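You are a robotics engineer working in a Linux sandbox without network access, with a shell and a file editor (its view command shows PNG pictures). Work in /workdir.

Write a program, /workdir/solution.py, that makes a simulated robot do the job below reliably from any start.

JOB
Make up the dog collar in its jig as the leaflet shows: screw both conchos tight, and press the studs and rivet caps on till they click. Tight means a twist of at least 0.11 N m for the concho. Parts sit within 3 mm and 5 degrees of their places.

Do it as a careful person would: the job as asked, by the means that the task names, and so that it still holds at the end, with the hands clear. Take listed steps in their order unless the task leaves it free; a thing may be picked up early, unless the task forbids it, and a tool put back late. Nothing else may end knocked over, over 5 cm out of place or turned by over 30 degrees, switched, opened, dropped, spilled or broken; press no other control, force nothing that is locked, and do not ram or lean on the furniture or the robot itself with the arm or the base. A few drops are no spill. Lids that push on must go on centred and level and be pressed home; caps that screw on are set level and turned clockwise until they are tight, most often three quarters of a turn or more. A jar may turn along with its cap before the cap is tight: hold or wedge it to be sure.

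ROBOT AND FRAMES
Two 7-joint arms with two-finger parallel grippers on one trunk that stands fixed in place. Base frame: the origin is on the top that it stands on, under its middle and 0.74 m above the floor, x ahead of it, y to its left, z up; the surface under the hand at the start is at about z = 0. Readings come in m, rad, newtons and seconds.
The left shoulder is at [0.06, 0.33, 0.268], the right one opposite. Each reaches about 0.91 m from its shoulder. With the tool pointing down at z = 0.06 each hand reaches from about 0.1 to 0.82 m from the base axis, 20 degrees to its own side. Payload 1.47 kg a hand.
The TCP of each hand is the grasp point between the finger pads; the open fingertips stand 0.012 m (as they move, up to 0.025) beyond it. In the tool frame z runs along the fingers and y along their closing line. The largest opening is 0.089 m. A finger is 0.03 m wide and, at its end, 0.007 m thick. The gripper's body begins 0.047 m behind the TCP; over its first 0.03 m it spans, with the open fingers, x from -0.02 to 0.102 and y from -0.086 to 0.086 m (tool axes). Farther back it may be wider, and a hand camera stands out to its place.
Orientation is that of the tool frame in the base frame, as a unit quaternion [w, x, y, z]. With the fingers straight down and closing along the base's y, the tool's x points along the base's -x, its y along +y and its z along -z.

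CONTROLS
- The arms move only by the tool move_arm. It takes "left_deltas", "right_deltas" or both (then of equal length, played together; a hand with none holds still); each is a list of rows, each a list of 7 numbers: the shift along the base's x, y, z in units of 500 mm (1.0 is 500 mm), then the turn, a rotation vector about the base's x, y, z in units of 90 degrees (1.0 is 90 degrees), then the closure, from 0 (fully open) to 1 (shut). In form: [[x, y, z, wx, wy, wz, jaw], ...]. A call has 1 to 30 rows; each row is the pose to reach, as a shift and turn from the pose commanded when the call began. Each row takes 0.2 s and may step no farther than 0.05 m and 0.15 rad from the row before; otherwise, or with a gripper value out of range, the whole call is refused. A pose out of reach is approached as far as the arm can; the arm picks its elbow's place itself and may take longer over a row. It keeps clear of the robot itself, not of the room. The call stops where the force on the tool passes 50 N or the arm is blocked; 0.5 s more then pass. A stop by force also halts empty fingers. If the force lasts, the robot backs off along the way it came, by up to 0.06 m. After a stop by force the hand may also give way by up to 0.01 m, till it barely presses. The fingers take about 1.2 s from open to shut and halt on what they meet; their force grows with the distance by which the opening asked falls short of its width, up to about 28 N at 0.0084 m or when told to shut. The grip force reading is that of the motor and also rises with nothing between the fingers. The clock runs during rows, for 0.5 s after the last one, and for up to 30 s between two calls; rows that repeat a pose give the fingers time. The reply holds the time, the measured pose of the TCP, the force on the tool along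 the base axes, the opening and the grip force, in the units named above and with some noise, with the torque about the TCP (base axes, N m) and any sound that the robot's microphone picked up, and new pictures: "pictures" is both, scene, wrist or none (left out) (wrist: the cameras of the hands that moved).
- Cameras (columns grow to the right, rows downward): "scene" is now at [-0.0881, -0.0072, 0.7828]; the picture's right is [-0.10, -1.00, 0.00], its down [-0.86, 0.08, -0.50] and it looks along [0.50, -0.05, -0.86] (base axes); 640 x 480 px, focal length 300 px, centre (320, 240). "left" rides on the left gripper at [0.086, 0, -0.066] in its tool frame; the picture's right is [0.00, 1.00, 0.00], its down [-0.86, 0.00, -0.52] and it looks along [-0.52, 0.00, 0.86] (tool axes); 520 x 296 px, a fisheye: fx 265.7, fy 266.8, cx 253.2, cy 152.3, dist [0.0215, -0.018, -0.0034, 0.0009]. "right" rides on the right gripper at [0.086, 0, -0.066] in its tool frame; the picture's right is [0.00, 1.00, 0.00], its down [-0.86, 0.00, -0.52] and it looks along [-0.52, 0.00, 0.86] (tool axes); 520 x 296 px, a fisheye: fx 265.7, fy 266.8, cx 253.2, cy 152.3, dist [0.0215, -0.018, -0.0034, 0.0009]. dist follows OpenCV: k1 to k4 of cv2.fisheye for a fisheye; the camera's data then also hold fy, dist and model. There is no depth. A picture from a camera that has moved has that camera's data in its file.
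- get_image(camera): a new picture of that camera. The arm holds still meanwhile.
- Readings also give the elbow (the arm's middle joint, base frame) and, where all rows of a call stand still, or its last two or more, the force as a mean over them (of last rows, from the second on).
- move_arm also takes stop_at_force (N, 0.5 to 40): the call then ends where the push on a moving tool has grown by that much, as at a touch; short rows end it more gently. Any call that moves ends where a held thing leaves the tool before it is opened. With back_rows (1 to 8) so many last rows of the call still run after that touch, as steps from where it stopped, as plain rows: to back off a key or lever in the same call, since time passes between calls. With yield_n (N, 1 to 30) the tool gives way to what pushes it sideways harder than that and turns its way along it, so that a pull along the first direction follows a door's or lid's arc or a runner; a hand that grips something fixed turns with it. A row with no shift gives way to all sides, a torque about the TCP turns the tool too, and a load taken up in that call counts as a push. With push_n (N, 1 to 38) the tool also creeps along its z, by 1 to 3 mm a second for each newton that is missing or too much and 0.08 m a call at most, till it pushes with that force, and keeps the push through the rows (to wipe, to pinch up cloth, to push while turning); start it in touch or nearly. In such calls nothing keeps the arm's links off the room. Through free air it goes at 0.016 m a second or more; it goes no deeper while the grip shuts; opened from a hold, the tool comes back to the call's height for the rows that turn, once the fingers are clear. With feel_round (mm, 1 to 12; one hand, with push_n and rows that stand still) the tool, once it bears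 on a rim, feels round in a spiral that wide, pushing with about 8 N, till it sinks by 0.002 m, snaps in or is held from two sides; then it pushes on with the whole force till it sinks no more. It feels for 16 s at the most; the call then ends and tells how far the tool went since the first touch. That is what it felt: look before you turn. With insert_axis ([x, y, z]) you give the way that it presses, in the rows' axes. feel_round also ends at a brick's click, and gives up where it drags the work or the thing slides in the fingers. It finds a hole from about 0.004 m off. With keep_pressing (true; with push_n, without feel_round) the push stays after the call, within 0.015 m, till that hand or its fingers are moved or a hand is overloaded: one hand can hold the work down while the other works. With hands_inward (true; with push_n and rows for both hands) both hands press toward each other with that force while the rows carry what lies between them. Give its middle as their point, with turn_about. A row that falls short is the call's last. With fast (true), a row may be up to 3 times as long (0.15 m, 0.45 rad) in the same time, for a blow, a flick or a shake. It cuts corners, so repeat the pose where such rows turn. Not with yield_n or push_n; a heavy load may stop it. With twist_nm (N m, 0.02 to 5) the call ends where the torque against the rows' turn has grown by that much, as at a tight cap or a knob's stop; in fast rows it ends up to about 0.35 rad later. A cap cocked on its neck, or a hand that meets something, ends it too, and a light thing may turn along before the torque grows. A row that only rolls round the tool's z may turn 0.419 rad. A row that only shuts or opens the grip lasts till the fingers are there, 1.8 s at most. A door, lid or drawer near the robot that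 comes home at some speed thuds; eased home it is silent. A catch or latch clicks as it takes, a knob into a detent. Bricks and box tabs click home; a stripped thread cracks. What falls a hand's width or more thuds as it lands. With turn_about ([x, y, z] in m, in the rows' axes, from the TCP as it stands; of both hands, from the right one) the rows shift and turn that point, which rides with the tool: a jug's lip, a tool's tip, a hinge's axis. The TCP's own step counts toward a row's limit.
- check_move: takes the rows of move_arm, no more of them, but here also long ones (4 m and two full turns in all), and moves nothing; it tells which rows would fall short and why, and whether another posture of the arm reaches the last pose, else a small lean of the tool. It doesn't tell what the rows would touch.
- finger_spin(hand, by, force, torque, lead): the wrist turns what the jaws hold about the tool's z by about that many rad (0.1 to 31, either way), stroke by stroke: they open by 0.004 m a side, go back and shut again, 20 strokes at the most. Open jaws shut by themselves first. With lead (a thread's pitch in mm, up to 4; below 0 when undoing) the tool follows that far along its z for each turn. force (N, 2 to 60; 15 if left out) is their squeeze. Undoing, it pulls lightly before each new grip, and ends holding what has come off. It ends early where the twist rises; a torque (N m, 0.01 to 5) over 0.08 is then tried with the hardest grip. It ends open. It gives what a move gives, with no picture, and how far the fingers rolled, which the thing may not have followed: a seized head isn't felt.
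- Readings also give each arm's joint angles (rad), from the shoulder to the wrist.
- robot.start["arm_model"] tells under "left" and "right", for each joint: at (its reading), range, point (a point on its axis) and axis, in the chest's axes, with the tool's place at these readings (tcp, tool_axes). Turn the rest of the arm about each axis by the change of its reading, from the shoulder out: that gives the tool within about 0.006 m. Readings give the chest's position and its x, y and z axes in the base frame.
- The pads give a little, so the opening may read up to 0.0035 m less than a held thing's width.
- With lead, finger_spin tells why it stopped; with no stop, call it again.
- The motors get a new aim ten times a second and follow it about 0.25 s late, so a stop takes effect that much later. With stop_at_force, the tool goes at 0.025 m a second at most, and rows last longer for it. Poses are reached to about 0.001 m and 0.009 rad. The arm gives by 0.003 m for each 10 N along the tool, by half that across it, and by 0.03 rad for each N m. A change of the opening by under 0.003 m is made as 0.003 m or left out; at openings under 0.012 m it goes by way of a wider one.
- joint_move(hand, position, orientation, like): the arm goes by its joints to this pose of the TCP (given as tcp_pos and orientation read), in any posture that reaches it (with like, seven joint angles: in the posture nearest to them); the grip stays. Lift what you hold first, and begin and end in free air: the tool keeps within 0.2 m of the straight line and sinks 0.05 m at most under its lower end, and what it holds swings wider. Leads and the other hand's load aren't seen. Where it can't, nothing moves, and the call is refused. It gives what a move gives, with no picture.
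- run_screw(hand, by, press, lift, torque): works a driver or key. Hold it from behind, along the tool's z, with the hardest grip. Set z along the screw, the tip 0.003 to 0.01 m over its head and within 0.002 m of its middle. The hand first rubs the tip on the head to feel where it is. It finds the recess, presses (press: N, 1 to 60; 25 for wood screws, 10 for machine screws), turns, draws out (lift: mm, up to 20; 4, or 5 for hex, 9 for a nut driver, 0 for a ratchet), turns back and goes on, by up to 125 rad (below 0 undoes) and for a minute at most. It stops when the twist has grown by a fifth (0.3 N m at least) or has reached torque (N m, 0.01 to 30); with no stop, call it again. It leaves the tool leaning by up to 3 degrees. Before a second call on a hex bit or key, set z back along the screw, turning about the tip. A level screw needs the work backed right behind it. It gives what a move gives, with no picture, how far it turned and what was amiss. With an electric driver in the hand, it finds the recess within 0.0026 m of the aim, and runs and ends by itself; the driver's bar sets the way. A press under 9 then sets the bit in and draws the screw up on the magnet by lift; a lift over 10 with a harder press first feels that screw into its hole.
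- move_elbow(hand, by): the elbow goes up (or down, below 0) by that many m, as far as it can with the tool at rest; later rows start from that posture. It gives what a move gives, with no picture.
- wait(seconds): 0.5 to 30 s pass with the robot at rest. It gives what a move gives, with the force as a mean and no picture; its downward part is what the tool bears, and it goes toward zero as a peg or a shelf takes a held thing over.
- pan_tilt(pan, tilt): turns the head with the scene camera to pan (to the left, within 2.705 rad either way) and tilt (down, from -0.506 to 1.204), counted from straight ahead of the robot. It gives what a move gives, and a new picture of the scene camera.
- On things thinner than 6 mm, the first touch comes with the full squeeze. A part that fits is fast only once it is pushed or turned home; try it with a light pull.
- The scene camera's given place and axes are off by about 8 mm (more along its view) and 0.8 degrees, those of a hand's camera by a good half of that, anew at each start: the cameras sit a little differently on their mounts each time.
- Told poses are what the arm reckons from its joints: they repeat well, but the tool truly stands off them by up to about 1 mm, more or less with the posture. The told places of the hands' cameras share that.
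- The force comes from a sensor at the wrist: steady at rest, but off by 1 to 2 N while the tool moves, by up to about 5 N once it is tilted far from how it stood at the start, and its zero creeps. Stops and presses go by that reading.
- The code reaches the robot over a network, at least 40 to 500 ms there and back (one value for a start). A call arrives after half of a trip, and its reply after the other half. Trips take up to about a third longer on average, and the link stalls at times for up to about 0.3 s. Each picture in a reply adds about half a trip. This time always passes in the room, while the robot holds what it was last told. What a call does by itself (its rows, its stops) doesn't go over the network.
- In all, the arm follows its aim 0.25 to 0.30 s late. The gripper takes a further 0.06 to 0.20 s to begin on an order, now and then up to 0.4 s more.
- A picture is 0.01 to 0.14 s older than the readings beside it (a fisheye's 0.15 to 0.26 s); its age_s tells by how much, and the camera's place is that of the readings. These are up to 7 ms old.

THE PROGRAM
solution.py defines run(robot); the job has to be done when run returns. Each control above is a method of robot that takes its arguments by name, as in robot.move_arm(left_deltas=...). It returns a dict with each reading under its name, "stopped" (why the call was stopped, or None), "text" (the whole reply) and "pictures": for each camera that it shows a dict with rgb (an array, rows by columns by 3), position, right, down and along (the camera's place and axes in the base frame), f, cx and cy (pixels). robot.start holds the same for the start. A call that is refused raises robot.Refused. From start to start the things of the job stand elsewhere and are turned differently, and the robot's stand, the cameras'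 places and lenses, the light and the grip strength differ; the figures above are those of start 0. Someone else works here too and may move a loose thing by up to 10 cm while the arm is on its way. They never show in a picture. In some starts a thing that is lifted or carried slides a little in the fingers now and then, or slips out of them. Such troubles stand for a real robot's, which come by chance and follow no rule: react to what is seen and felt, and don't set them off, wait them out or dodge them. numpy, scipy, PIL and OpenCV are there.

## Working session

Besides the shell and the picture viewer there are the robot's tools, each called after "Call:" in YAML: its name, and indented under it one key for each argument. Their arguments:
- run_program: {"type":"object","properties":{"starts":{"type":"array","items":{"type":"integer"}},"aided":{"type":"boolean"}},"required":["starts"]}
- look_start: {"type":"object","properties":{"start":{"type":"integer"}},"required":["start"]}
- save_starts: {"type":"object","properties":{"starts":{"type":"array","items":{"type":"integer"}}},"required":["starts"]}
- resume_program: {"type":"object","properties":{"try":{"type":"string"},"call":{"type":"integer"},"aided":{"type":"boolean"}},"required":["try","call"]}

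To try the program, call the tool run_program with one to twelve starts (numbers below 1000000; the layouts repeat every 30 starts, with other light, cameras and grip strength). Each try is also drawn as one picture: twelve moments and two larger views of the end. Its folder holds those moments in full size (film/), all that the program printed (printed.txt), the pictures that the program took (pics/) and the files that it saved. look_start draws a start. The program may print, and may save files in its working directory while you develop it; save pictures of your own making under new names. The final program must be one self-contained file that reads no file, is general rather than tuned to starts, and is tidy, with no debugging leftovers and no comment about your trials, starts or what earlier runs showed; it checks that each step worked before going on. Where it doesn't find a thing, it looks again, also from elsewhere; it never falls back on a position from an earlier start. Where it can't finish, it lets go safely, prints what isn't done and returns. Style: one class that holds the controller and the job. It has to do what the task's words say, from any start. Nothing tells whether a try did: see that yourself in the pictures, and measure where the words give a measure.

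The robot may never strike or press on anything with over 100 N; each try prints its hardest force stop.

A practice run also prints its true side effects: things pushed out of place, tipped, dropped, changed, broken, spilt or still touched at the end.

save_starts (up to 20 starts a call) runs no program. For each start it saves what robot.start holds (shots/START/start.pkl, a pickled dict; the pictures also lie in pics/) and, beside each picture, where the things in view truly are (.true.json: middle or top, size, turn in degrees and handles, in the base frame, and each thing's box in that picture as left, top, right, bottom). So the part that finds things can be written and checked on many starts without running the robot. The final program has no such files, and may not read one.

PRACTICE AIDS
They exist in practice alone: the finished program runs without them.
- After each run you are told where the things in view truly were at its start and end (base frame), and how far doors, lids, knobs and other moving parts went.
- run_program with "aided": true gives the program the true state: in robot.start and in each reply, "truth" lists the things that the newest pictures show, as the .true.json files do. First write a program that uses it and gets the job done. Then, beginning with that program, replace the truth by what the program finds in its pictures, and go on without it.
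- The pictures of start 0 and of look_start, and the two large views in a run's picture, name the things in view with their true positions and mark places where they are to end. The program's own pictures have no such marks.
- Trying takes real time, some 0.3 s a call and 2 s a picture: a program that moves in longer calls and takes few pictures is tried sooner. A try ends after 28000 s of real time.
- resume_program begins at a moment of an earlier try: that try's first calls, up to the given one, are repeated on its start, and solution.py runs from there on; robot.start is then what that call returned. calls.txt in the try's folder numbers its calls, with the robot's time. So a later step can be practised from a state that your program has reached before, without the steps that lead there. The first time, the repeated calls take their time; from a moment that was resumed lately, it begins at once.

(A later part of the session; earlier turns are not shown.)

View /workdir/view/a.png

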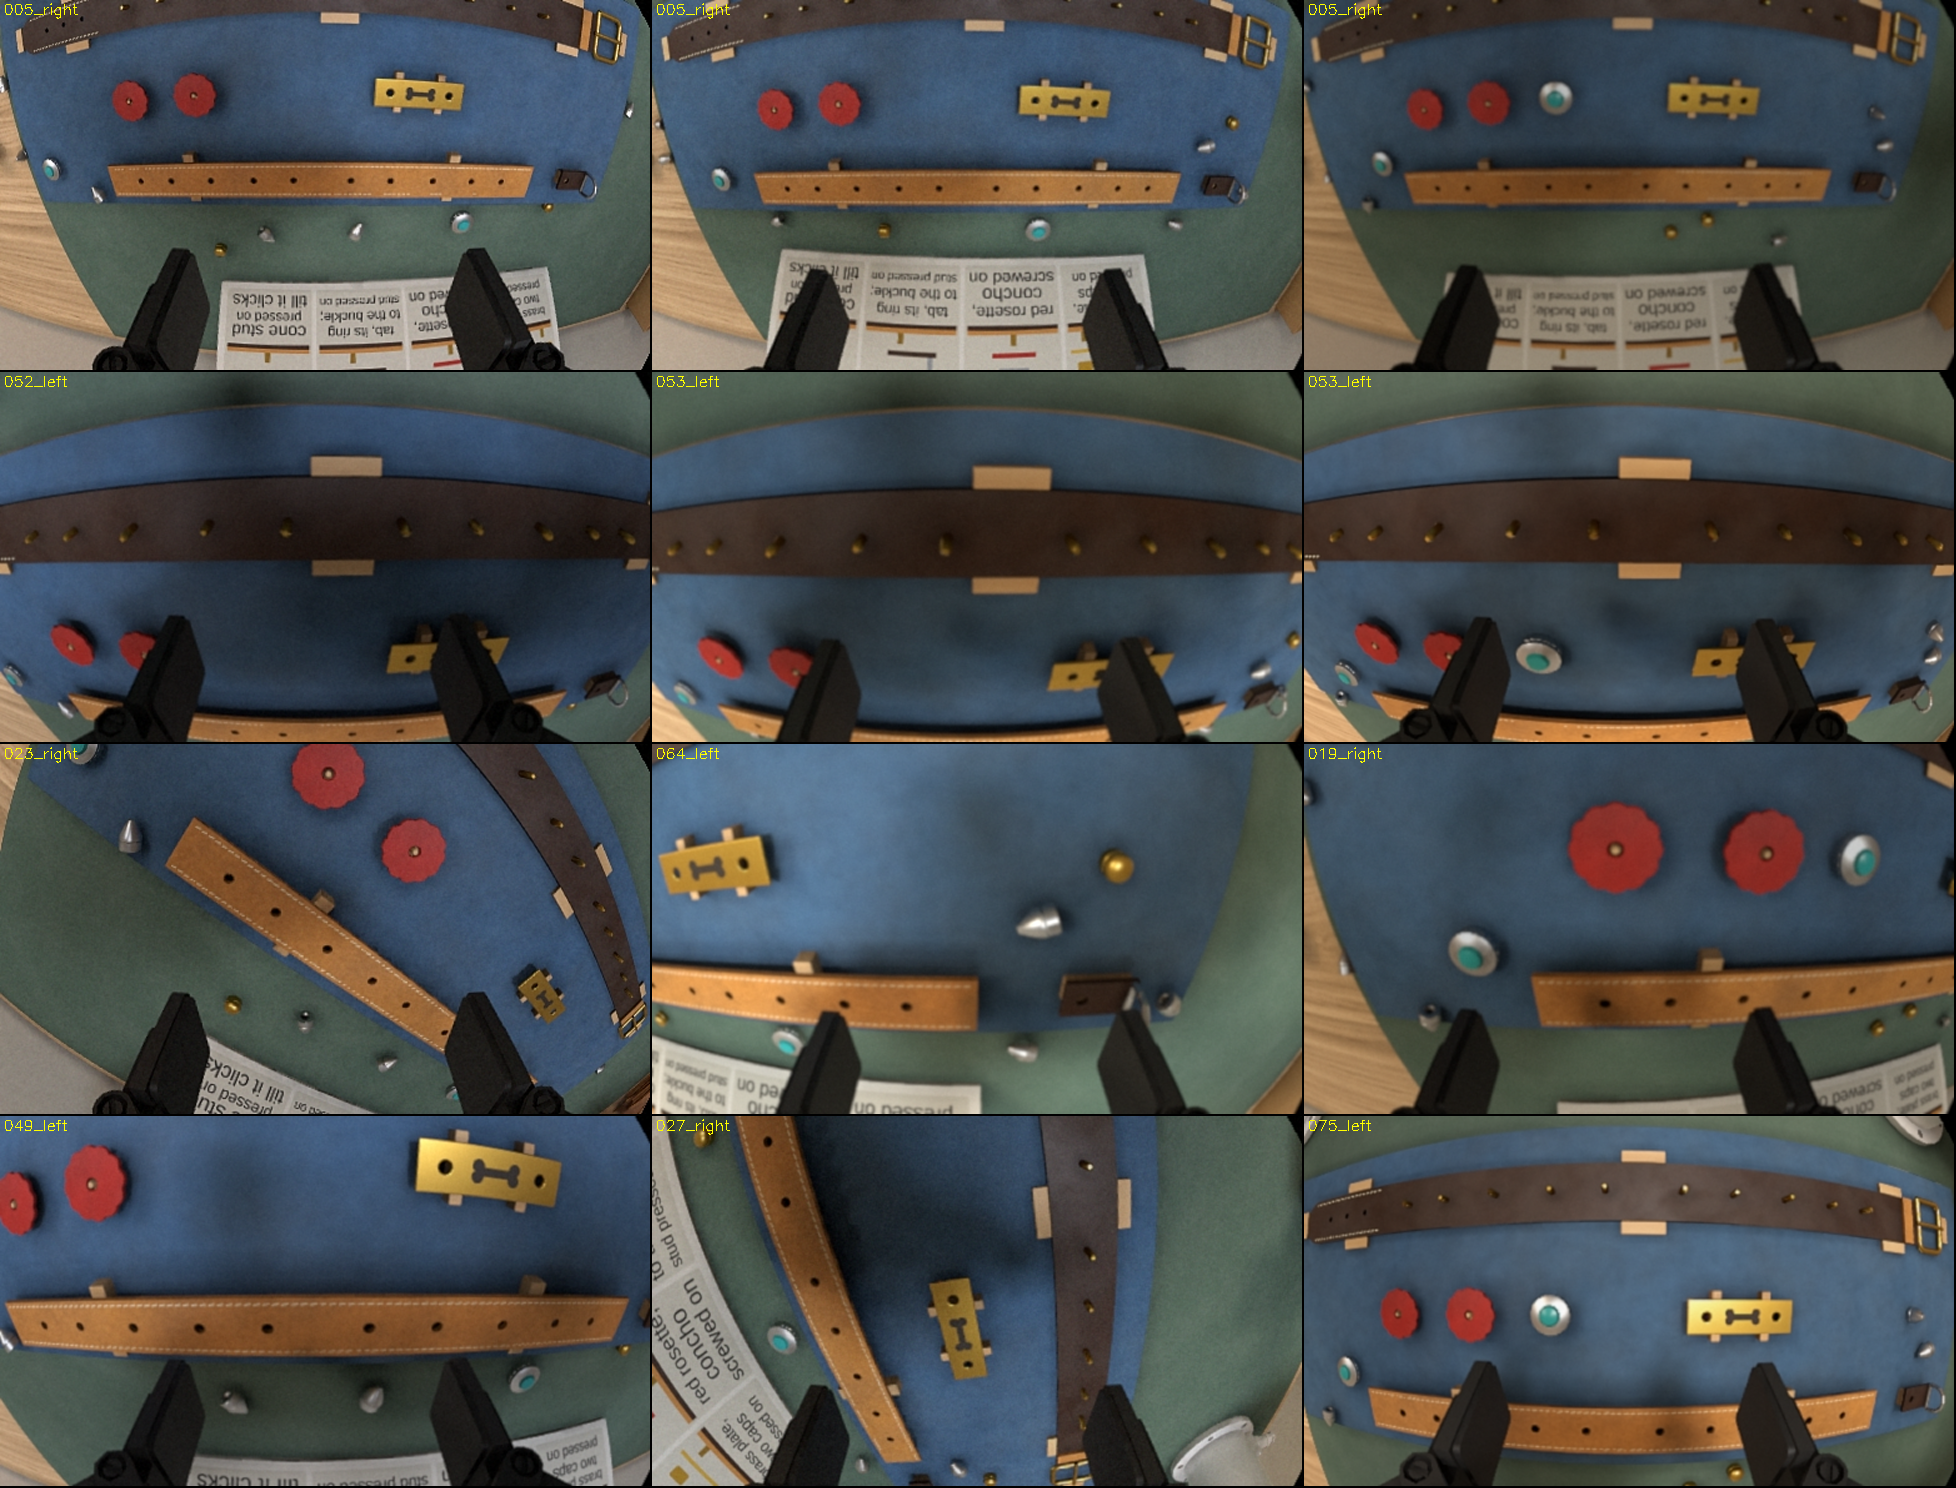

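View /workdir/view/b.png

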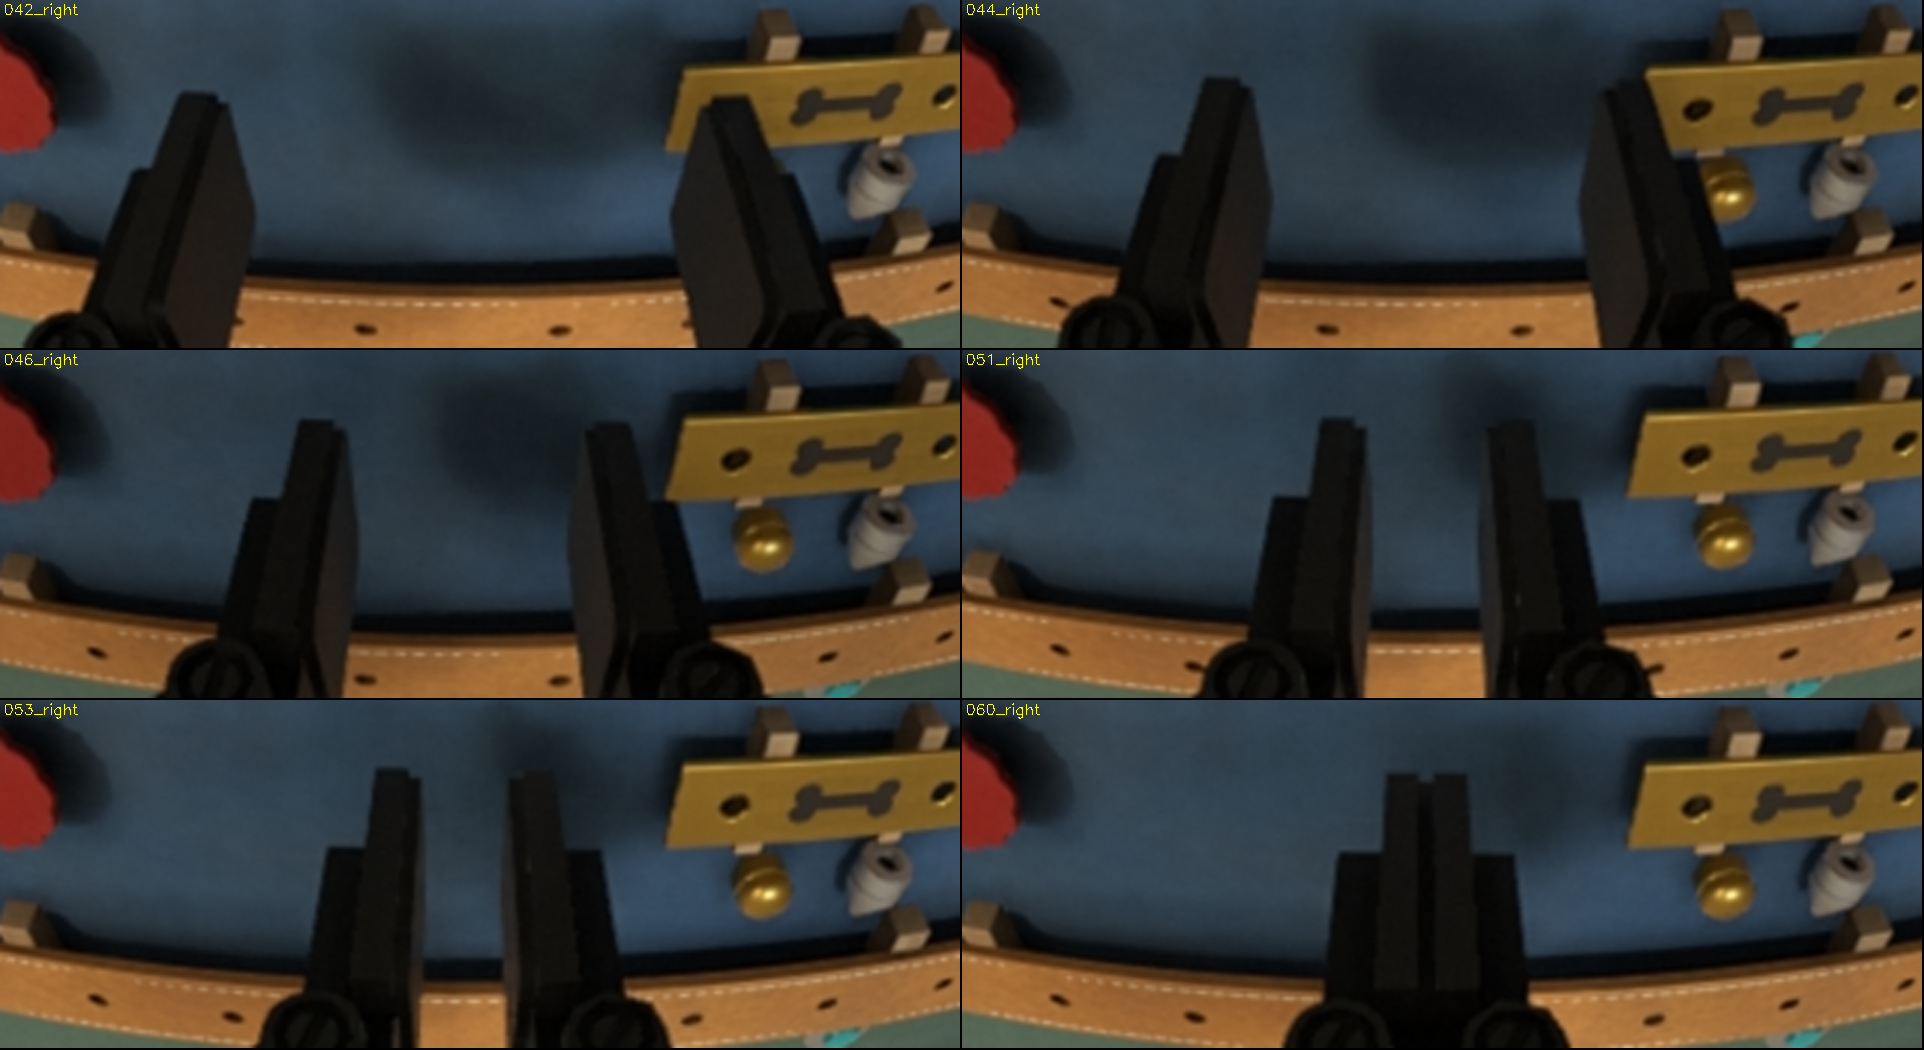

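```bash
cd /workdir && cat > dev/v0.py <<'EOF'
import numpy as np, cv2, pickle
from scipy.spatial.transform import Rotation as Rot
np.set_printoptions(precision=4,suppress=True,linewidth=200)
def quat2R(q): return Rot.from_quat([q[1],q[2],q[3],q[0]]).as_matrix()
class Cam:
    def __init__(s,P,corr=None):
        s.P=P; s.rgb=P['rgb']
        R=np.array([P['right'],P['down'],P['along']],float).T
        u,_,vt=np.linalg.svd(R); s.R0=u@vt; s.p0=np.array(P['position'],float)
        s.f=np.array([P['f'],P.get('fy',P['f'])]); s.c=np.array([P['cx'],P['cy']]); s.k=P.get('dist')
        s.set(np.zeros(6) if corr is None else corr)
    def set(s,c):
        s.p=s.p0+s.R0@c[:3]; s.R=s.R0@Rot.from_rotvec(c[3:6]).as_matrix(); return s
    def proj(s,X):
        q=(np.asarray(X)-s.p)@s.R
        r=np.hypot(q[...,0],q[...,1])+1e-12
        t=np.arctan2(r,q[...,2]); t2=t*t; k=s.k
        d=t*(1+t2*(k[0]+t2*(k[1]+t2*(k[2]+t2*k[3]))))
        return q[...,:2]*(d/r)[...,None]*s.f+s.c
    def ray(s,uv):
        m=(np.asarray(uv,float)-s.c)/s.f; d=np.linalg.norm(m,axis=-1)+1e-12; t=d.copy(); k=s.k
        for _ in range(8):
            t2=t*t; t=d/(1+t2*(k[0]+t2*(k[1]+t2*(k[2]+t2*k[3]))))
        return np.concatenate([m*(np.sin(t)/d)[...,None],np.cos(t)[...,None]],-1)@s.R.T
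    def onz(s,uv,z):
        r=s.ray(uv); return s.p+r*((z-s.p[2])/r[...,2])[...,None]
    def ortho(s,x0,x1,y0,y1,z,res):
        xs=np.arange(x0,x1,res); ys=np.arange(y0,y1,res)
        X=np.stack(np.broadcast_arrays(xs[:,None],ys[None,:],z),-1)
        uv=s.proj(X).astype(np.float32)
        return cv2.remap(s.rgb,uv[...,0],uv[...,1],cv2.INTER_CUBIC),xs,ys
EOF
cat > dev/t1.py <<'EOF'
import sys; sys.path.insert(0,'/workdir/dev')
from v0 import *
for st in [0,7,5,19]:
    L=pickle.load(open(f'/workdir/runs/005_start{st}/log.pkl','rb'))
    for h in ['right','left']:
        A=[]
        for tag,c,o,p in L:
            if c!=h or tag!='cal': continue
            R=quat2R(o[c+'_orientation']); C=Cam(p['pictures'][c])
            A.append(np.r_[R.T@(C.p-np.array(o[c+'_tcp_pos']))*1000,(R.T@C.R)[:,2],(R.T@C.R)[:,0]])
        A=np.array(A); print(st,h,A.mean(0),A.std(0)[:3],C.f,C.c,C.k)
L=pickle.load(open(f'/workdir/runs/005_start7/log.pkl','rb'))
C=Cam(L[12][3]['pictures']['right'])
im,_,_=C.ortho(0.14,0.42,-0.46,0.25,0.016,0.0004)
cv2.imwrite('/workdir/view/a.png',im[...,::-1])
EOF
python3 dev/t1.py
```

```text
0 right [ 87.0213  -0.6992 -67.213   -0.5167   0.0007   0.8562   0.0003   1.      -0.0007] [0.4117 0.4423 0.2042] [265.7 266.8] [253.2 152.3] [ 0.0215 -0.018  -0.0034  0.0009]
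0 left [ 86.7555  -0.4086 -66.4991  -0.517    0.001    0.856    0.0004   1.      -0.001 ] [0.279  0.3094 0.1759] [265.7 266.8] [253.2 152.3] [ 0.0215 -0.018  -0.0034  0.0009]
7 right [ 86.8084   0.9855 -67.2528  -0.5169   0.0024   0.856    0.002    1.      -0.0017] [0.6379 0.3424 0.2285] [265.7 266.8] [253.2 152.3] [ 0.0215 -0.018  -0.0034  0.0009]
7 left [ 86.6619   0.3259 -66.5002  -0.5166   0.0024   0.8562   0.0017   1.      -0.0017] [0.3501 0.2522 0.2184] [265.7 266.8] [253.2 152.3] [ 0.0215 -0.018  -0.0034  0.0009]
5 right [ 86.1168   0.8077 -67.1531  -0.5171   0.0005   0.8559  -0.0006   1.      -0.0009] [0.4984 0.335  0.2843] [265.7 266.8] [253.2 152.3] [ 0.0215 -0.018  -0.0034  0.0009]
5 left [ 86.3058   0.4157 -66.5219  -0.5169   0.0005   0.8561  -0.0006   1.      -0.0009] [0.3371 0.2    0.2064] [265.7 266.8] [253.2 152.3] [ 0.0215 -0.018  -0.0034  0.0009]
19 right [ 86.2095  -0.8405 -67.2335  -0.5174   0.0007   0.8557   0.0014   1.       0.0001] [0.426  0.4468 0.2218] [265.7 266.8] [253.2 152.3] [ 0.0215 -0.018  -0.0034  0.0009]
19 left [ 86.1808  -0.3346 -66.497   -0.5176   0.0004   0.8556   0.0008   1.       0.    ] [0.3135 0.2342 0.2222] [265.7 266.8] [253.2 152.3] [ 0.0215 -0.018  -0.0034  0.0009]
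```

View /workdir/view/a.png

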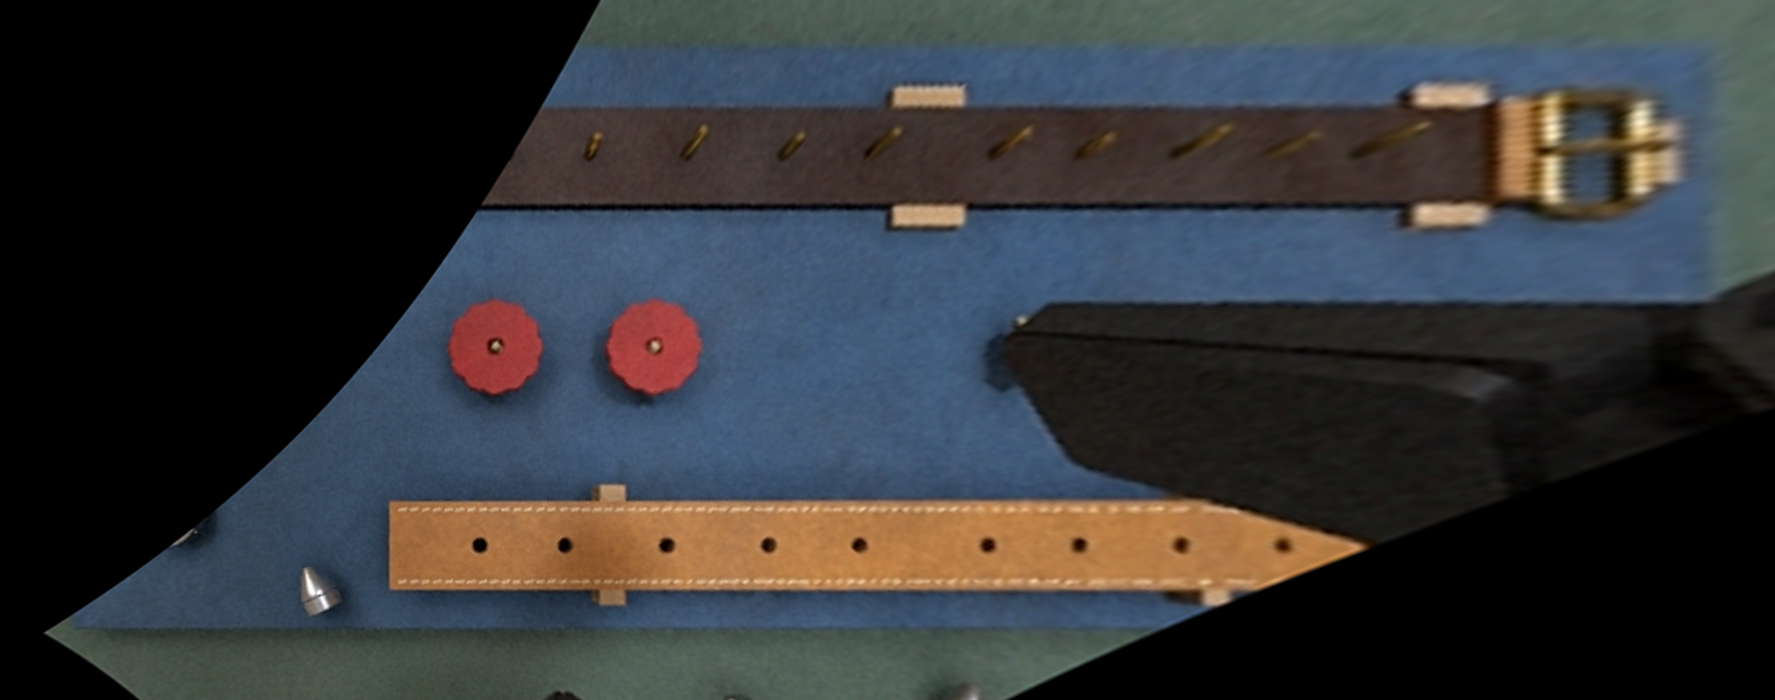

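```bash
cd /workdir && cat > dev/t1.py <<'EOF'
import sys; sys.path.insert(0,'/workdir/dev')
from v0 import *
np.set_printoptions(precision=2,suppress=True,linewidth=200)
Rn=np.array([[0,1,0],[-0.856,0,-0.517],[-0.517,0,0.856]]).T
for st,h in [(7,'right'),(0,'right')]:
    L=pickle.load(open(f'/workdir/runs/005_start{st}/log.pkl','rb'))
    for tag,c,o,p in L:
        if c!=h: continue
        R=quat2R(o[c+'_orientation']); C=Cam(p['pictures'][c])
        d=C.p-np.array(o[c+'_tcp_pos'])
        Rt=C.R@Rn.T
        print(tag,np.array(o[c+'_tcp_pos'])*1000,'tool',R.T@d*1000,'base',(d-Rt@[0.0864,0,-0.0664])*1000,Rot.from_matrix(Rt@R.T).as_rotvec()*1000,o[c+'_width'])
EOF
python3 dev/t1.py
```

```text
cal [ 310.3 -105.5  200.5] tool [ 86.7   1.3 -67.2] base [-0.33  1.65  0.76] [2.19 0.5  2.39] 0.0887
cal [ 279.7 -105.2  120.5] tool [ 86.8   0.8 -67.4] base [-0.41  1.13  0.98] [2.2  0.22 2.18] 0.0887
cal [ 359.9 -105.2   79.8] tool [ 87.3   1.2 -67.2] base [-0.91  1.54  0.79] [2.03 0.09 2.4 ] 0.0887
cal [ 275.4 -105.3   73.3] tool [ 87.43   1.02 -67.25] base [-1.24  1.52  0.58] [2.18 3.11 4.01] 0.0887
cal [ 275.4 -104.8   73.2] tool [ 87.5   0.8 -67. ] base [-1.11  1.13  0.58] [2.08 0.22 2.19] 0.0887
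cal [ 274.7 -159.1   72.8] tool [ 86.7    1.13 -67.4 ] base [-0.32  1.36  0.97] [0.29 0.36 2.41] 0.0887
cal [ 375.6 -198.5   83.2] tool [ 87.2    1.11 -67.2 ] base [-0.82  1.18  0.77] [0.2  0.36 0.72] 0.0887
cal [374.6 -47.8  82.5] tool [ 87.2    0.66 -67.5 ] base [-0.8   1.13  1.09] [3.93 0.09 2.38] 0.0887
cal [ 344.8 -218.5  122.5] tool [ 86.76   1.01 -67.11] base [-0.93  0.67  0.81] [ 1.28 -0.57  0.68] 0.0887
cal [ 314.9 -198.2  122.6] tool [ 85.7    0.8  -67.33] base [-0.88  0.94  1.03] [1.28 0.49 2.07] 0.0887
cal [ 342.6 -271.5  123.4] tool [ 87.59   0.51 -67.2 ] base [-0.63  1.38  0.73] [0.83 0.45 3.95] 0.0887
cal [ 342.5 -271.5  123.3] tool [ 87.55   0.54 -67.35] base [-0.63  1.42  0.81] [2.89 0.15 2.44] 0.0887
cal [ 373.1 -221.6  123.1] tool [ 86.35   1.87 -66.68] base [-1.17  1.27  0.89] [ 0.33 -0.14  0.57] 0.0887
cal [ 372.4 -222.   123.1] tool [ 85.61   1.41 -67.05] base [-0.8   1.21  1.2 ] [1.49 2.95 1.48] 0.0887
cal [ 372.  -221.6  123. ] tool [ 86.75   0.67 -67.68] base [-0.77  1.14  1.22] [ 3.45 -0.44  2.33] 0.0887
cal [ 342.7 -221.6  123. ] tool [ 85.78   0.93 -67.51] base [-0.81  1.29  0.99] [2.23 1.64 1.55] 0.0887
jaw [280.3 -55.5  59.5] tool [ 87.26  -0.57 -67.37] base [-0.89 -0.52  0.94] [0.23 0.39 0.45] 0.0708
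jaw [280.3 -55.5  59.5] tool [ 87.26  -0.57 -67.27] base [-0.89 -0.52  0.84] [0.31 0.39 0.36] 0.0527
jaw [280.3 -55.5  59.4] tool [ 87.26  -0.57 -67.37] base [-0.89 -0.52  0.94] [0.31 0.39 0.36] 0.0359
jaw [280.3 -55.5  59.4] tool [ 87.16  -0.57 -67.37] base [-0.79 -0.53  0.94] [0.33 0.39 0.27] 0.0269
jaw [280.4 -55.4  60.4] tool [ 86.96  -0.67 -67.07] base [-0.59 -0.61  0.64] [0.4  0.34 0.39] 0.0181
jaw [280.4 -55.5  60.4] tool [ 86.96  -0.67 -67.07] base [-0.6  -0.61  0.63] [0.37 0.47 0.43] 0.0128
jaw [280.4 -55.5  60.3] tool [ 86.96  -0.67 -67.07] base [-0.59 -0.62  0.64] [0.33 0.36 0.4 ] 0.008
jaw [280.4 -55.5  60.3] tool [ 86.96  -0.67 -67.07] base [-0.59 -0.62  0.64] [0.36 0.34 0.31] 0.0048
jaw [280.4 -55.5  60.3] tool [ 86.97  -0.67 -66.97] base [-0.59 -0.61  0.54] [0.37 0.34 0.43] 0.0
jaw [279.2 -55.3  60.2] tool [ 87.06  -0.87 -67.17] base [-0.67 -0.81  0.76] [0.59 0.11 0.23] 0.0181
jaw [279.3 -55.3  60.2] tool [ 87.16  -0.87 -67.17] base [-0.77 -0.81  0.76] [0.59 0.11 0.23] 0.0447
cal [309.8 -55.5 200. ] tool [ 87.13  -0.78 -67.15] base [-0.77 -0.59  0.69] [0.75 0.58 1.68] 0.0888
cal [280.4 -55.1 120. ] tool [ 87.26  -1.15 -67.27] base [-0.89 -1.02  0.84] [0.5  0.34 1.02] 0.0888
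cal [360.3 -54.6  80.3] tool [ 87.46  -1.05 -67.08] base [-1.04 -0.9   0.7 ] [ 0.37 -0.33  1.35] 0.0888
cal [240.1 -55.8  69.6] tool [ 86.96  -0.75 -67.07] base [-0.58 -0.59  0.65] [0.83 0.21 1.2 ] 0.0888
cal [240.2  63.7  70.5] tool [ 87.26  -0.85 -67.07] base [-0.86 -0.7   0.68] [ 0.81 -0.11  1.1 ] 0.0888
cal [ 240.1 -176.    69.7] tool [ 86.96  -0.74 -67.38] base [-0.6  -0.81  0.92] [-0.19  0.56 -0.62] 0.0888
cal [ 339.8 -215.1   80.3] tool [ 87.26  -0.67 -67.17] base [-0.89 -0.71  0.74] [ 0.57  0.34 -0.86] 0.0888
cal [340.2 144.3  79.9] tool [ 86.93  -1.05 -67.25] base [-0.6  -0.91  0.76] [0.86 1.03 0.92] 0.0888
cal [309.8 -25.9 120.3] tool [ 87.02   0.34 -67.35] base [-0.55 -0.33  0.93] [-0.85 -0.46 -1.93] 0.0888
cal [280.1  -5.8 120.1] tool [ 87.57   0.37 -67.07] base [-0.72 -1.02  0.72] [0.86 0.93 1.07] 0.0888
cal [310.1 -85.9 120.2] tool [ 86.57  -1.08 -67.31] base [-0.8  -0.56  0.8 ] [1.72 0.11 0.64] 0.0888
cal [ 280.  -105.6  120.3] tool [ 85.92  -0.7  -67.27] base [-0.59 -0.51  0.77] [1.06 0.48 0.59] 0.0888
cal [309.8 -55.5 120.1] tool [ 87.64  -0.82 -66.74] base [-1.   -0.83  0.82] [ 0.6   0.34 -1.42] 0.0888
cal [309.8 -55.2 120. ] tool [ 87.    -0.41 -67.44] base [-0.65 -0.63  0.77] [2.15 0.57 0.73] 0.0888
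cal [309.8 -55.  119.8] tool [ 86.65  -1.14 -67.1 ] base [-0.26 -0.71  1.09] [ 0.68  0.2  -0.3 ] 0.0888
cal [279.9 -55.3 119.9] tool [ 86.74  -0.7  -67.7 ] base [-0.7  -0.67  1.15] [ 1.23 -0.16 -0.22] 0.0888
```

```bash
cd /workdir && sed -n 1,19p runs/005_start7/printed.txt | cut -c1-260; python3 - <<'EOF'
import pickle
L=pickle.load(open('/workdir/runs/005_start7/log.pkl','rb'))
print(L[3][2]['text'])
for s in range(30):
    o=pickle.load(open(f'/workdir/shots/{s}/start.pkl','rb'))
    print(s,o['left_tcp_pos'],o['left_joint angles'],o['right_tcp_pos'],o['right_joint angles'])
EOF
```

```text
go left [0.25 0.4  0.28] err [ 0.4 -0.2  0.7] [0. 0. 0.] t 3.8 None real 2.7 0.0887 [0.588, -1.236, -0.506, 2.59, -0.482, 1.723, -2.813]
go right [ 0.28  -0.105  0.1  ] err [-0.3  0.6  0. ] [-0.002 -0.002  0.   ] t 6.9 None real 2.18 0.0887 [-0.562, -1.23, 1.307, 2.649, 1.18, 1.391, 3.061]
go right [ 0.31  -0.105  0.2  ] err [ 0.3 -0.5  0.5] [0. 0. 0.] t 8.4 None real 1.51 0.0887 [-0.679, -1.161, 1.063, 2.447, 0.93, 1.55, 3.056]
go right [ 0.28  -0.105  0.12 ] err [-0.3 -0.2  0.5] [0. 0. 0.] t 10.3 None real 1.2 0.0887 [-0.567, -1.264, 1.239, 2.628, 1.134, 1.459, 3.06]
go right [ 0.36  -0.105  0.08 ] err [-0.1 -0.2 -0.2] [0. 0. 0.] t 12.2 None real 1.16 0.0887 [-0.918, -1.133, 1.478, 2.466, 1.22, 1.288, 2.929]
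go right [ 0.24  -0.105  0.07 ] err [35.4 -0.3  3.3] [ 0.    -0.004 -0.002] t 13.9 None real 1.03 0.0887 [-0.548, -1.204, 1.395, 2.684, 1.251, 1.316, 3.061]
go right [0.24  0.015 0.07 ] err [  35.4 -119.8    3.2] [0. 0. 0.] t 15.2 None real 0.75 0.0887 [-0.552, -1.203, 1.396, 2.681, 1.25, 1.318, 3.06]
go right [ 0.24  -0.225  0.07 ] err [34.7 65.9  2.8] [0.002 0.    0.   ] t 16.6 None real 0.89 0.0887 [-0.541, -1.21, 1.328, 2.805, 1.225, 1.307, 2.937]
go right [ 0.34  -0.265  0.08 ] err [35.6 66.5  3.2] [0.002 0.    0.002] t 18.5 None real 1.15 0.0887 [-1.04, -1.073, 1.414, 2.581, 1.169, 1.234, 2.691]
go right [0.34  0.095 0.08 ] err [  34.6 -142.8    2.5] [-0.002  0.     0.   ] t 20.5 None real 1.3 0.0887 [-0.977, -1.08, 1.559, 2.302, 1.183, 1.26, 3.061]
go right [ 0.31  -0.075  0.12 ] err [  34.8 -143.5    2.5] [-0.0012 -0.0026 -0.0021] t 22.8 None real 1.47 0.0887 [-0.805, -0.955, 1.155, 2.688, 0.935, 1.183, 2.087]
go right [ 0.28  -0.055  0.12 ] err [  34.9 -143.2    2.6] [ 0.0013 -0.0015 -0.0005] t 25.1 None real 1.52 0.0887 [-0.571, -0.913, 1.058, 2.756, 0.864, 1.136, 1.539]
go right [ 0.31  -0.135  0.12 ] err [  32.6 -136.5    3.4] [0.     0.     0.1742] t 29.1 None real 2.76 0.0887 [-0.998, -1.141, 1.152, 2.721, 1.021, 1.339, 3.061]
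go right [ 0.28  -0.155  0.12 ] err [  62.5 -116.5    3.3] [-0.0016  0.0013  0.8761] t 30.4 None real 0.73 0.0887 [-0.997, -1.14, 1.152, 2.721, 1.021, 1.339, 3.061]
go right [ 0.31  -0.105  0.12 ] err [  63.1 -116.6    3.1] [ 0.3856 -0.0022  0.7868] t 33.9 None real 2.33 0.0887 [-1.449, -0.548, 1.602, 2.258, 0.567, 1.422, 2.047]
go right [ 0.31  -0.105  0.12 ] err [  62.4 -117.     3.1] [-0.0062 -0.3802  0.7905] t 36.2 None real 1.43 0.0887 [-0.932, -0.569, 0.993, 2.681, 1.059, 1.136, 1.593]
go right [ 0.31  -0.105  0.12 ] err [  62.  -116.6    3. ] [0.0002 0.3835 0.7871] t 38.9 None real 1.71 0.0887 [-0.941, -1.045, 1.429, 2.478, 0.653, 1.176, 2.197]
go right [ 0.28  -0.105  0.12 ] err [  62.7 -116.6    3. ] [-0.2579 -0.0012  0.8358] t 41.2 None real 1.47 0.0887 [-0.407, -0.979, 1.04, 2.932, 1.023, 0.801, 2.012]
go right [ 0.25 -0.4   0.28] err [  62.4 -117.2    3.1] [ 0.     -0.0021  0.8754] t 44.1 None real 1.87 0.0887 [-1.0, -0.593, 0.284, 2.395, 0.164, 1.325, 1.461]
time: 13.9
left_tcp_pos: [0.2503, 0.3998, 0.2806]
left_orientation: [-0.001, 0.0, 1.0, 0.0]
left_wrist_force: [0.0, 0.2, -0.2]
left_torque: [-0.03, 0.0, 0.0]
left_width: 0.0887
left_gripper_force: 0.0
left_joint angles: [0.588, -1.236, -0.506, 2.592, -0.482, 1.724, -2.813]
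left_elbow: [-0.144, 0.4959, 0.4081]
right_tcp_pos: [0.2754, -0.1053, 0.0733]
right_orientation: [0.002, 0.001, 1.0, 0.0]
right_wrist_force: [-0.3, 0.0, -0.2]
right_torque: [0.0, -0.03, 0.0]
right_width: 0.0887
right_gripper_force: 0.1
right_joint angles: [-0.548, -1.204, 1.395, 2.684, 1.251, 1.316, 3.061]
right_elbow: [-0.1439, -0.1448, 0.382]
right hand out of reach, approached as far as the arm can: row 3 (row 3: the arm would meet the robot's body; short by 0.005 m and 0.0 rad)
right joints allow a turn about the tool's z of: [0.0, -6.283]
chest position: [-0.0001, 0.0001, 0.268]
chest axes: [[1.0, 0.0, 0.0], [0.0, 1.0, 0.0], [0.0, 0.0, 1.0]]
head pan, tilt: [-0.086, 1.056]
0 [0.4814, 0.1159, 0.2799] [0.332, -0.017, 0.138, 1.911, 0.003, 1.248, -2.674] [0.398, -0.237, 0.3022] [1.325, -0.691, -0.782, 2.224, -0.469, 1.461, -2.414]
1 [0.4325, 0.1665, 0.2646] [0.682, -0.239, -0.244, 2.178, -0.061, 1.196, -2.674] [0.3864, -0.2542, 0.3473] [1.307, -0.737, -0.719, 2.128, -0.457, 1.607, -2.428]
2 [0.4472, 0.1195, 0.2618] [0.709, -0.117, -0.201, 2.07, -0.026, 1.187, -2.621] [0.3358, -0.2012, 0.3553] [1.044, -0.656, -0.408, 2.194, -0.244, 1.564, -2.426]
3 [0.3784, 0.1016, 0.32] [0.829, -0.302, -0.178, 2.08, -0.054, 1.358, -2.47] [0.3787, -0.2667, 0.3233] [1.265, -0.796, -0.721, 2.224, -0.489, 1.571, -2.428]
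4 [0.3695, 0.1298, 0.3379] [1.066, -0.408, -0.394, 2.091, -0.154, 1.433, -2.416] [0.3702, -0.1279, 0.3549] [1.038, -0.394, -0.365, 2.037, -0.138, 1.477, -2.428]
5 [0.3484, 0.1791, 0.3544] [1.07, -0.578, -0.417, 2.15, -0.222, 1.527, -2.419] [0.4125, -0.2092, 0.2547] [1.381, -0.583, -0.874, 2.286, -0.456, 1.285, -2.409]
6 [0.4556, 0.084, 0.2538] [0.463, -0.03, 0.094, 1.998, 0.003, 1.171, -2.587] [0.411, -0.213, 0.2866] [1.374, -0.6, -0.831, 2.215, -0.44, 1.379, -2.414]
7 [0.3888, -0.0461, 0.298] [0.766, 0.07, 0.089, 1.758, -0.007, 1.316, -2.283] [0.4236, -0.43, 0.3029] [-1.065, -0.456, 0.653, 2.162, 0.276, 1.356, 2.618]
8 [0.3825, 0.0831, 0.3183] [0.735, -0.248, -0.072, 2.04, -0.017, 1.349, -2.473] [0.3556, -0.1641, 0.3445] [1.101, -0.534, -0.436, 2.149, -0.218, 1.487, -2.403]
9 [0.4243, 0.185, 0.284] [0.677, -0.302, -0.264, 2.178, -0.082, 1.257, -2.69] [0.347, -0.1806, 0.3437] [1.072, -0.592, -0.424, 2.189, -0.234, 1.504, -2.414]
10 [0.4625, 0.0253, 0.3399] [0.463, 0.093, 0.197, 1.613, -0.019, 1.436, -2.478] [0.3369, -0.3177, 0.3478] [1.131, -0.955, -0.609, 2.248, -0.494, 1.731, -2.48]
11 [0.5164, 0.0103, 0.2803] [0.244, 0.298, 0.44, 1.541, -0.129, 1.33, -2.443] [0.4261, -0.5091, 0.331] [-1.276, -0.332, 0.691, 1.997, 0.213, 1.407, 2.496]
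12 [0.3847, 0.0725, 0.3185] [0.695, -0.22, -0.023, 2.012, -0.005, 1.349, -2.464] [0.4517, -0.4241, 0.2943] [-1.168, -0.391, 0.792, 2.11, 0.283, 1.321, 2.655]
13 [0.4624, 0.0177, 0.2908] [0.487, 0.106, 0.185, 1.737, -0.021, 1.302, -2.466] [0.4483, -0.4583, 0.256] [-1.283, -0.354, 0.859, 2.185, 0.284, 1.206, 2.583]
14 [0.4392, 0.1452, 0.2899] [0.702, -0.197, -0.227, 2.066, -0.047, 1.267, -2.649] [0.428, -0.1759, 0.2707] [1.435, -0.447, -0.885, 2.176, -0.358, 1.279, -2.435]
15 [0.3887, 0.0462, 0.3007] [0.705, -0.152, 0.009, 1.997, 0.0, 1.297, -2.429] [0.3687, -0.2804, 0.3067] [1.244, -0.869, -0.724, 2.299, -0.532, 1.569, -2.414]
16 [0.3783, 0.1007, 0.3517] [0.752, -0.29, -0.108, 1.983, -0.031, 1.449, -2.489] [0.4091, -0.2169, 0.2706] [1.365, -0.616, -0.845, 2.264, -0.461, 1.342, -2.409]
17 [0.4384, 0.1477, 0.2962] [0.702, -0.204, -0.229, 2.056, -0.049, 1.285, -2.651] [0.3805, -0.2626, 0.3558] [1.297, -0.763, -0.702, 2.117, -0.463, 1.646, -2.428]
18 [0.4588, 0.0569, 0.3522] [0.476, 0.021, 0.126, 1.66, -0.002, 1.461, -2.539] [0.3473, -0.3056, 0.3492] [1.272, -0.972, -0.661, 2.211, -0.543, 1.758, -2.395]
19 [0.3395, 0.1958, 0.3527] [0.906, -0.604, -0.319, 2.194, -0.18, 1.531, -2.492] [0.4426, -0.136, 0.2615] [0.927, -0.173, -0.428, 2.112, -0.077, 1.187, -2.609]
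20 [0.4253, 0.1826, 0.2822] [0.679, -0.293, -0.26, 2.175, -0.079, 1.251, -2.688] [0.4237, -0.1879, 0.3073] [1.44, -0.513, -0.853, 2.107, -0.386, 1.401, -2.417]
21 [0.4633, 0.0016, 0.2687] [0.482, 0.15, 0.216, 1.745, -0.035, 1.251, -2.431] [0.4129, -0.4808, 0.2875] [-1.15, -0.408, 0.632, 2.187, 0.246, 1.3, 2.515]
22 [0.4625, -0.018, 0.2671] [0.436, 0.197, 0.307, 1.696, -0.063, 1.258, -2.384] [0.3494, -0.3038, 0.3438] [1.26, -0.963, -0.667, 2.225, -0.541, 1.735, -2.402]
23 [0.4979, 0.021, 0.3114] [0.258, 0.213, 0.408, 1.557, -0.086, 1.389, -2.47] [0.4104, -0.3097, 0.2791] [1.141, -0.714, -0.826, 2.283, -0.511, 1.412, -2.601]
24 [0.4293, 0.1729, 0.2999] [0.689, -0.272, -0.253, 2.105, -0.07, 1.3, -2.677] [0.3509, -0.1762, 0.3509] [1.087, -0.569, -0.431, 2.152, -0.227, 1.518, -2.41]
25 [0.4496, 0.1114, 0.2587] [0.476, -0.094, 0.033, 2.056, 0.003, 1.18, -2.63] [0.4255, -0.1823, 0.2981] [1.426, -0.48, -0.853, 2.121, -0.363, 1.365, -2.433]
26 [0.463, 0.0123, 0.2976] [0.456, 0.117, 0.227, 1.703, -0.028, 1.323, -2.454] [0.4691, -0.3769, 0.307] [-1.059, -0.353, 0.808, 2.047, 0.258, 1.351, 2.801]
27 [0.3552, 0.1656, 0.3527] [1.073, -0.529, -0.415, 2.126, -0.206, 1.508, -2.417] [0.358, -0.158, 0.3143] [1.042, -0.508, -0.407, 2.227, -0.195, 1.393, -2.424]
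28 [0.4598, 0.0469, 0.248] [0.449, 0.054, 0.171, 1.92, -0.009, 1.166, -2.522] [0.3725, -0.3791, 0.3106] [-0.815, -0.653, 0.483, 2.304, 0.29, 1.438, 2.684]
29 [0.3651, 0.1409, 0.3088] [1.072, -0.454, -0.419, 2.203, -0.182, 1.361, -2.41] [0.4201, -0.1939, 0.2779] [1.408, -0.525, -0.862, 2.197, -0.403, 1.325, -2.421]
```

```bash
cd /workdir && cat > dev/ba0.py <<'EOF'
import sys; sys.path.insert(0,'/workdir/dev')
from v0 import *
from scipy.optimize import least_squares
HY=np.array([-165,-132,-93,-54,-20,29,63,102,141,174.])/1000-0.0045
def holes(C,c,rad):
    out=[]
    for i,y in enumerate(HY):
        X=np.array([c[0]+0.083,c[1]+y,0.026]); uv=C.proj(X)
        if not(12<uv[0]<508 and 10<uv[1]<286) or np.linalg.norm(X-C.p)>0.3: continue
        res=0.0002
        im,xs,ys=C.ortho(X[0]-rad,X[0]+rad,X[1]-rad,X[1]+rad,0.026,res)
        r=im[...,0].astype(float); t=(im[...,0].astype(float)-im[...,2])
        top=np.percentile(r,70)
        if top<70: continue
        m=(r<0.6*top).astype(np.uint8)
        n,lab,stt,cen=cv2.connectedComponentsWithStats(m)
        for k in range(1,n):
            x,y,w,h,a=stt[k]
            if x>2 and y>2 and x+w<len(ys)-2 and y+h<len(xs)-2 and 12<a*0.04<45:
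                mk=cv2.dilate((lab==k).astype(np.uint8),np.ones((5,5)))>0
                wt=np.clip((0.75*top-r)/(0.3*top),0,1)*mk
                P=np.array([(wt.sum(1)@xs)/wt.sum(),(wt.sum(0)@ys)/wt.sum(),0.026])
                out.append((i,C.proj(P),np.sqrt(wt.sum()*0.04*4/np.pi)))
    return out
def ros(C,c):
    out=[]
    for i,y in enumerate([-0.1,-0.16]):
        X=np.array([c[0]+0.008,c[1]+y,0.0225]); uv=C.proj(X)
        if np.linalg.norm(X-C.p)>0.3: continue
        im,xs,ys=C.ortho(X[0]-.03,X[0]+.03,X[1]-.03,X[1]+.03,X[2],0.0003)
        f=im.astype(float); m=((f[...,0]>1.4*f[...,2])&(f[...,0]>1.4*f[...,1])&(f[...,0]>40)).astype(np.uint8)
        cs,_=cv2.findContours(m,cv2.RETR_EXTERNAL,cv2.CHAIN_APPROX_NONE)
        for q in cs:
            a=cv2.contourArea(q)*0.09
            if 930<a<1250 and cv2.minEnclosingCircle(q)[1]**2*np.pi*0.09<1.22*a:
                M=cv2.moments(q); out.append((10+i,C.proj(np.array([xs[0]+M['m01']/M['m00']*0.0003,ys[0]+M['m10']/M['m00']*0.0003,X[2]])),0))
    return out
RES={}
for st in [0,7,5,19]:
    L=pickle.load(open(f'/workdir/runs/005_start{st}/log.pkl','rb'))
    c={0:(0.28,-0.055),7:(0.28,-0.105),5:(0.33,-0.005),19:(0.28,0.045)}[st]
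    for h in ['right','left']:
        Cs=[Cam(p['pictures'][h]) for tag,cc,o,p in L if cc==h and tag=='cal']
        x=np.r_[np.zeros(6),c[0]+0.083,0,0.026,HY+c[1],c[0]+0.008,c[1]-0.1,0.0225,c[0]+0.008,c[1]-0.16,0.0225]
        cc=np.array(c)
        for it in range(3):
            obs=[(C,i,uv,d) for C in Cs for i,uv,d in holes(C.set(x[:6]),cc,0.016 if it==0 else 0.008)+ros(C,cc)]
            def pts(x): return np.r_[np.c_[x[6]+x[7]*HY,x[9:19],np.full(10,x[8])],x[19:25].reshape(2,3)]
            def f(x):
                P=pts(x)
                for C in Cs: C.set(x[:6])
                return np.concatenate([C.proj(P[i])-uv for C,i,uv,d in obs]+[x[:3]*10])
            r=least_squares(f,x,loss='soft_l1',f_scale=0.5,x_scale=0.001); x=r.x
        print(st,h,len(obs),'mad',np.median(np.abs(r.fun)).round(3),'cam',(x[:6]*1000).round(1),'strap',((x[6:9]-[c[0]+0.083,0,0.026])*1000).round(2),'dia',np.median([d for *_,d in obs if d]).round(2))
        print('    holes',((x[9:19]-c[1])*1000).round(2),'ros',((x[19:25].reshape(2,3)-[c[0],c[1],0])*1000).round(1).ravel())
        RES[st,h]=(x,c)
pickle.dump(RES,open('/workdir/dev/ba0.pkl','wb'))
EOF
python3 dev/ba0.py
```

```text
0 right 126 mad 0.13 cam [ 0.1 -7.9 -5.5 -1.8 -2.1 -6.7] strap [0.01 1.07 0.74] dia 5.14
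    holes [-166.56 -134.59  -96.5   -58.63  -24.57   23.43   57.43   95.57  133.53  165.51] ros [   8.  -100.4   24.1    8.  -160.4   24.1]
0 left 114 mad 0.13 cam [-5.6 -4.1  6.8 -0.1 -1.5  1.7] strap [-0.61  0.42 -0.  ] dia 4.86
    holes [-165.58 -133.78  -95.91  -57.99  -24.08   23.84   57.8    95.87  133.86  165.87] ros [   7.6  -99.7   23.8    7.5 -159.5   23.6]
7 right 125 mad 0.144 cam [-3.5  2.3  1.  -2.2 -4.  -1. ] strap [-0.53  0.52  0.57] dia 5.49
    holes [-164.9  -132.66  -94.67  -56.67  -22.61   25.42   59.49   97.56  135.63  167.78] ros [   7.5  -98.7   24.1    7.5 -158.6   24.1]
7 left 117 mad 0.154 cam [ 0.7  3.5 -5.3 -2.6 -2.4  7.5] strap [-0.7   0.03 -0.33] dia 5.04
    holes [-164.99 -132.91  -94.92  -56.97  -23.02   24.9    58.91   96.98  134.96  166.9 ] ros [   7.5  -98.9   23.     7.6 -158.9   22.8]
5 right 123 mad 0.114 cam [ 1.2 -4.7  1.5 -2.7  3.4  1.4] strap [-0.02 -0.02  0.53] dia 5.09
    holes [-164.58 -132.58  -94.64  -56.7   -22.7    25.24   59.25   97.29  135.26  167.28] ros [   8.2  -98.5   23.8    8.2 -158.5   23.9]
5 left 92 mad 0.222 cam [ -3.9  -5.    4.1 -15.1  -0.3   0.8] strap [ 0.65 -0.42 -0.05] dia 4.65
    holes [-166.09 -133.83  -95.84  -57.93  -23.89   24.13   58.02   96.16  134.12  166.16] ros [   8.9  -99.6   23.     9.  -159.7   22.8]
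19 right 97 mad 0.136 cam [ 1.8 -3.1  1.6 -4.3  5.2  7.5] strap [ 0.38 -0.68  0.47] dia 4.71
    holes [-166.76 -134.77  -96.79  -58.86  -24.83   23.06   57.07   95.29  133.1   165.13] ros [   8.6 -100.7   24.2    8.6 -160.6   24.4]
19 left 123 mad 0.211 cam [-0.5  2.2 -4.5 -4.4 -5.  -7.2] strap [ 1.03 -2.36 -0.31] dia 4.96
    holes [-165.97 -133.82  -95.85  -57.93  -23.91   24.07   57.97   96.1   134.05  166.01] ros [   9.4  -99.8   23.3    9.8 -159.9   22.8]
```

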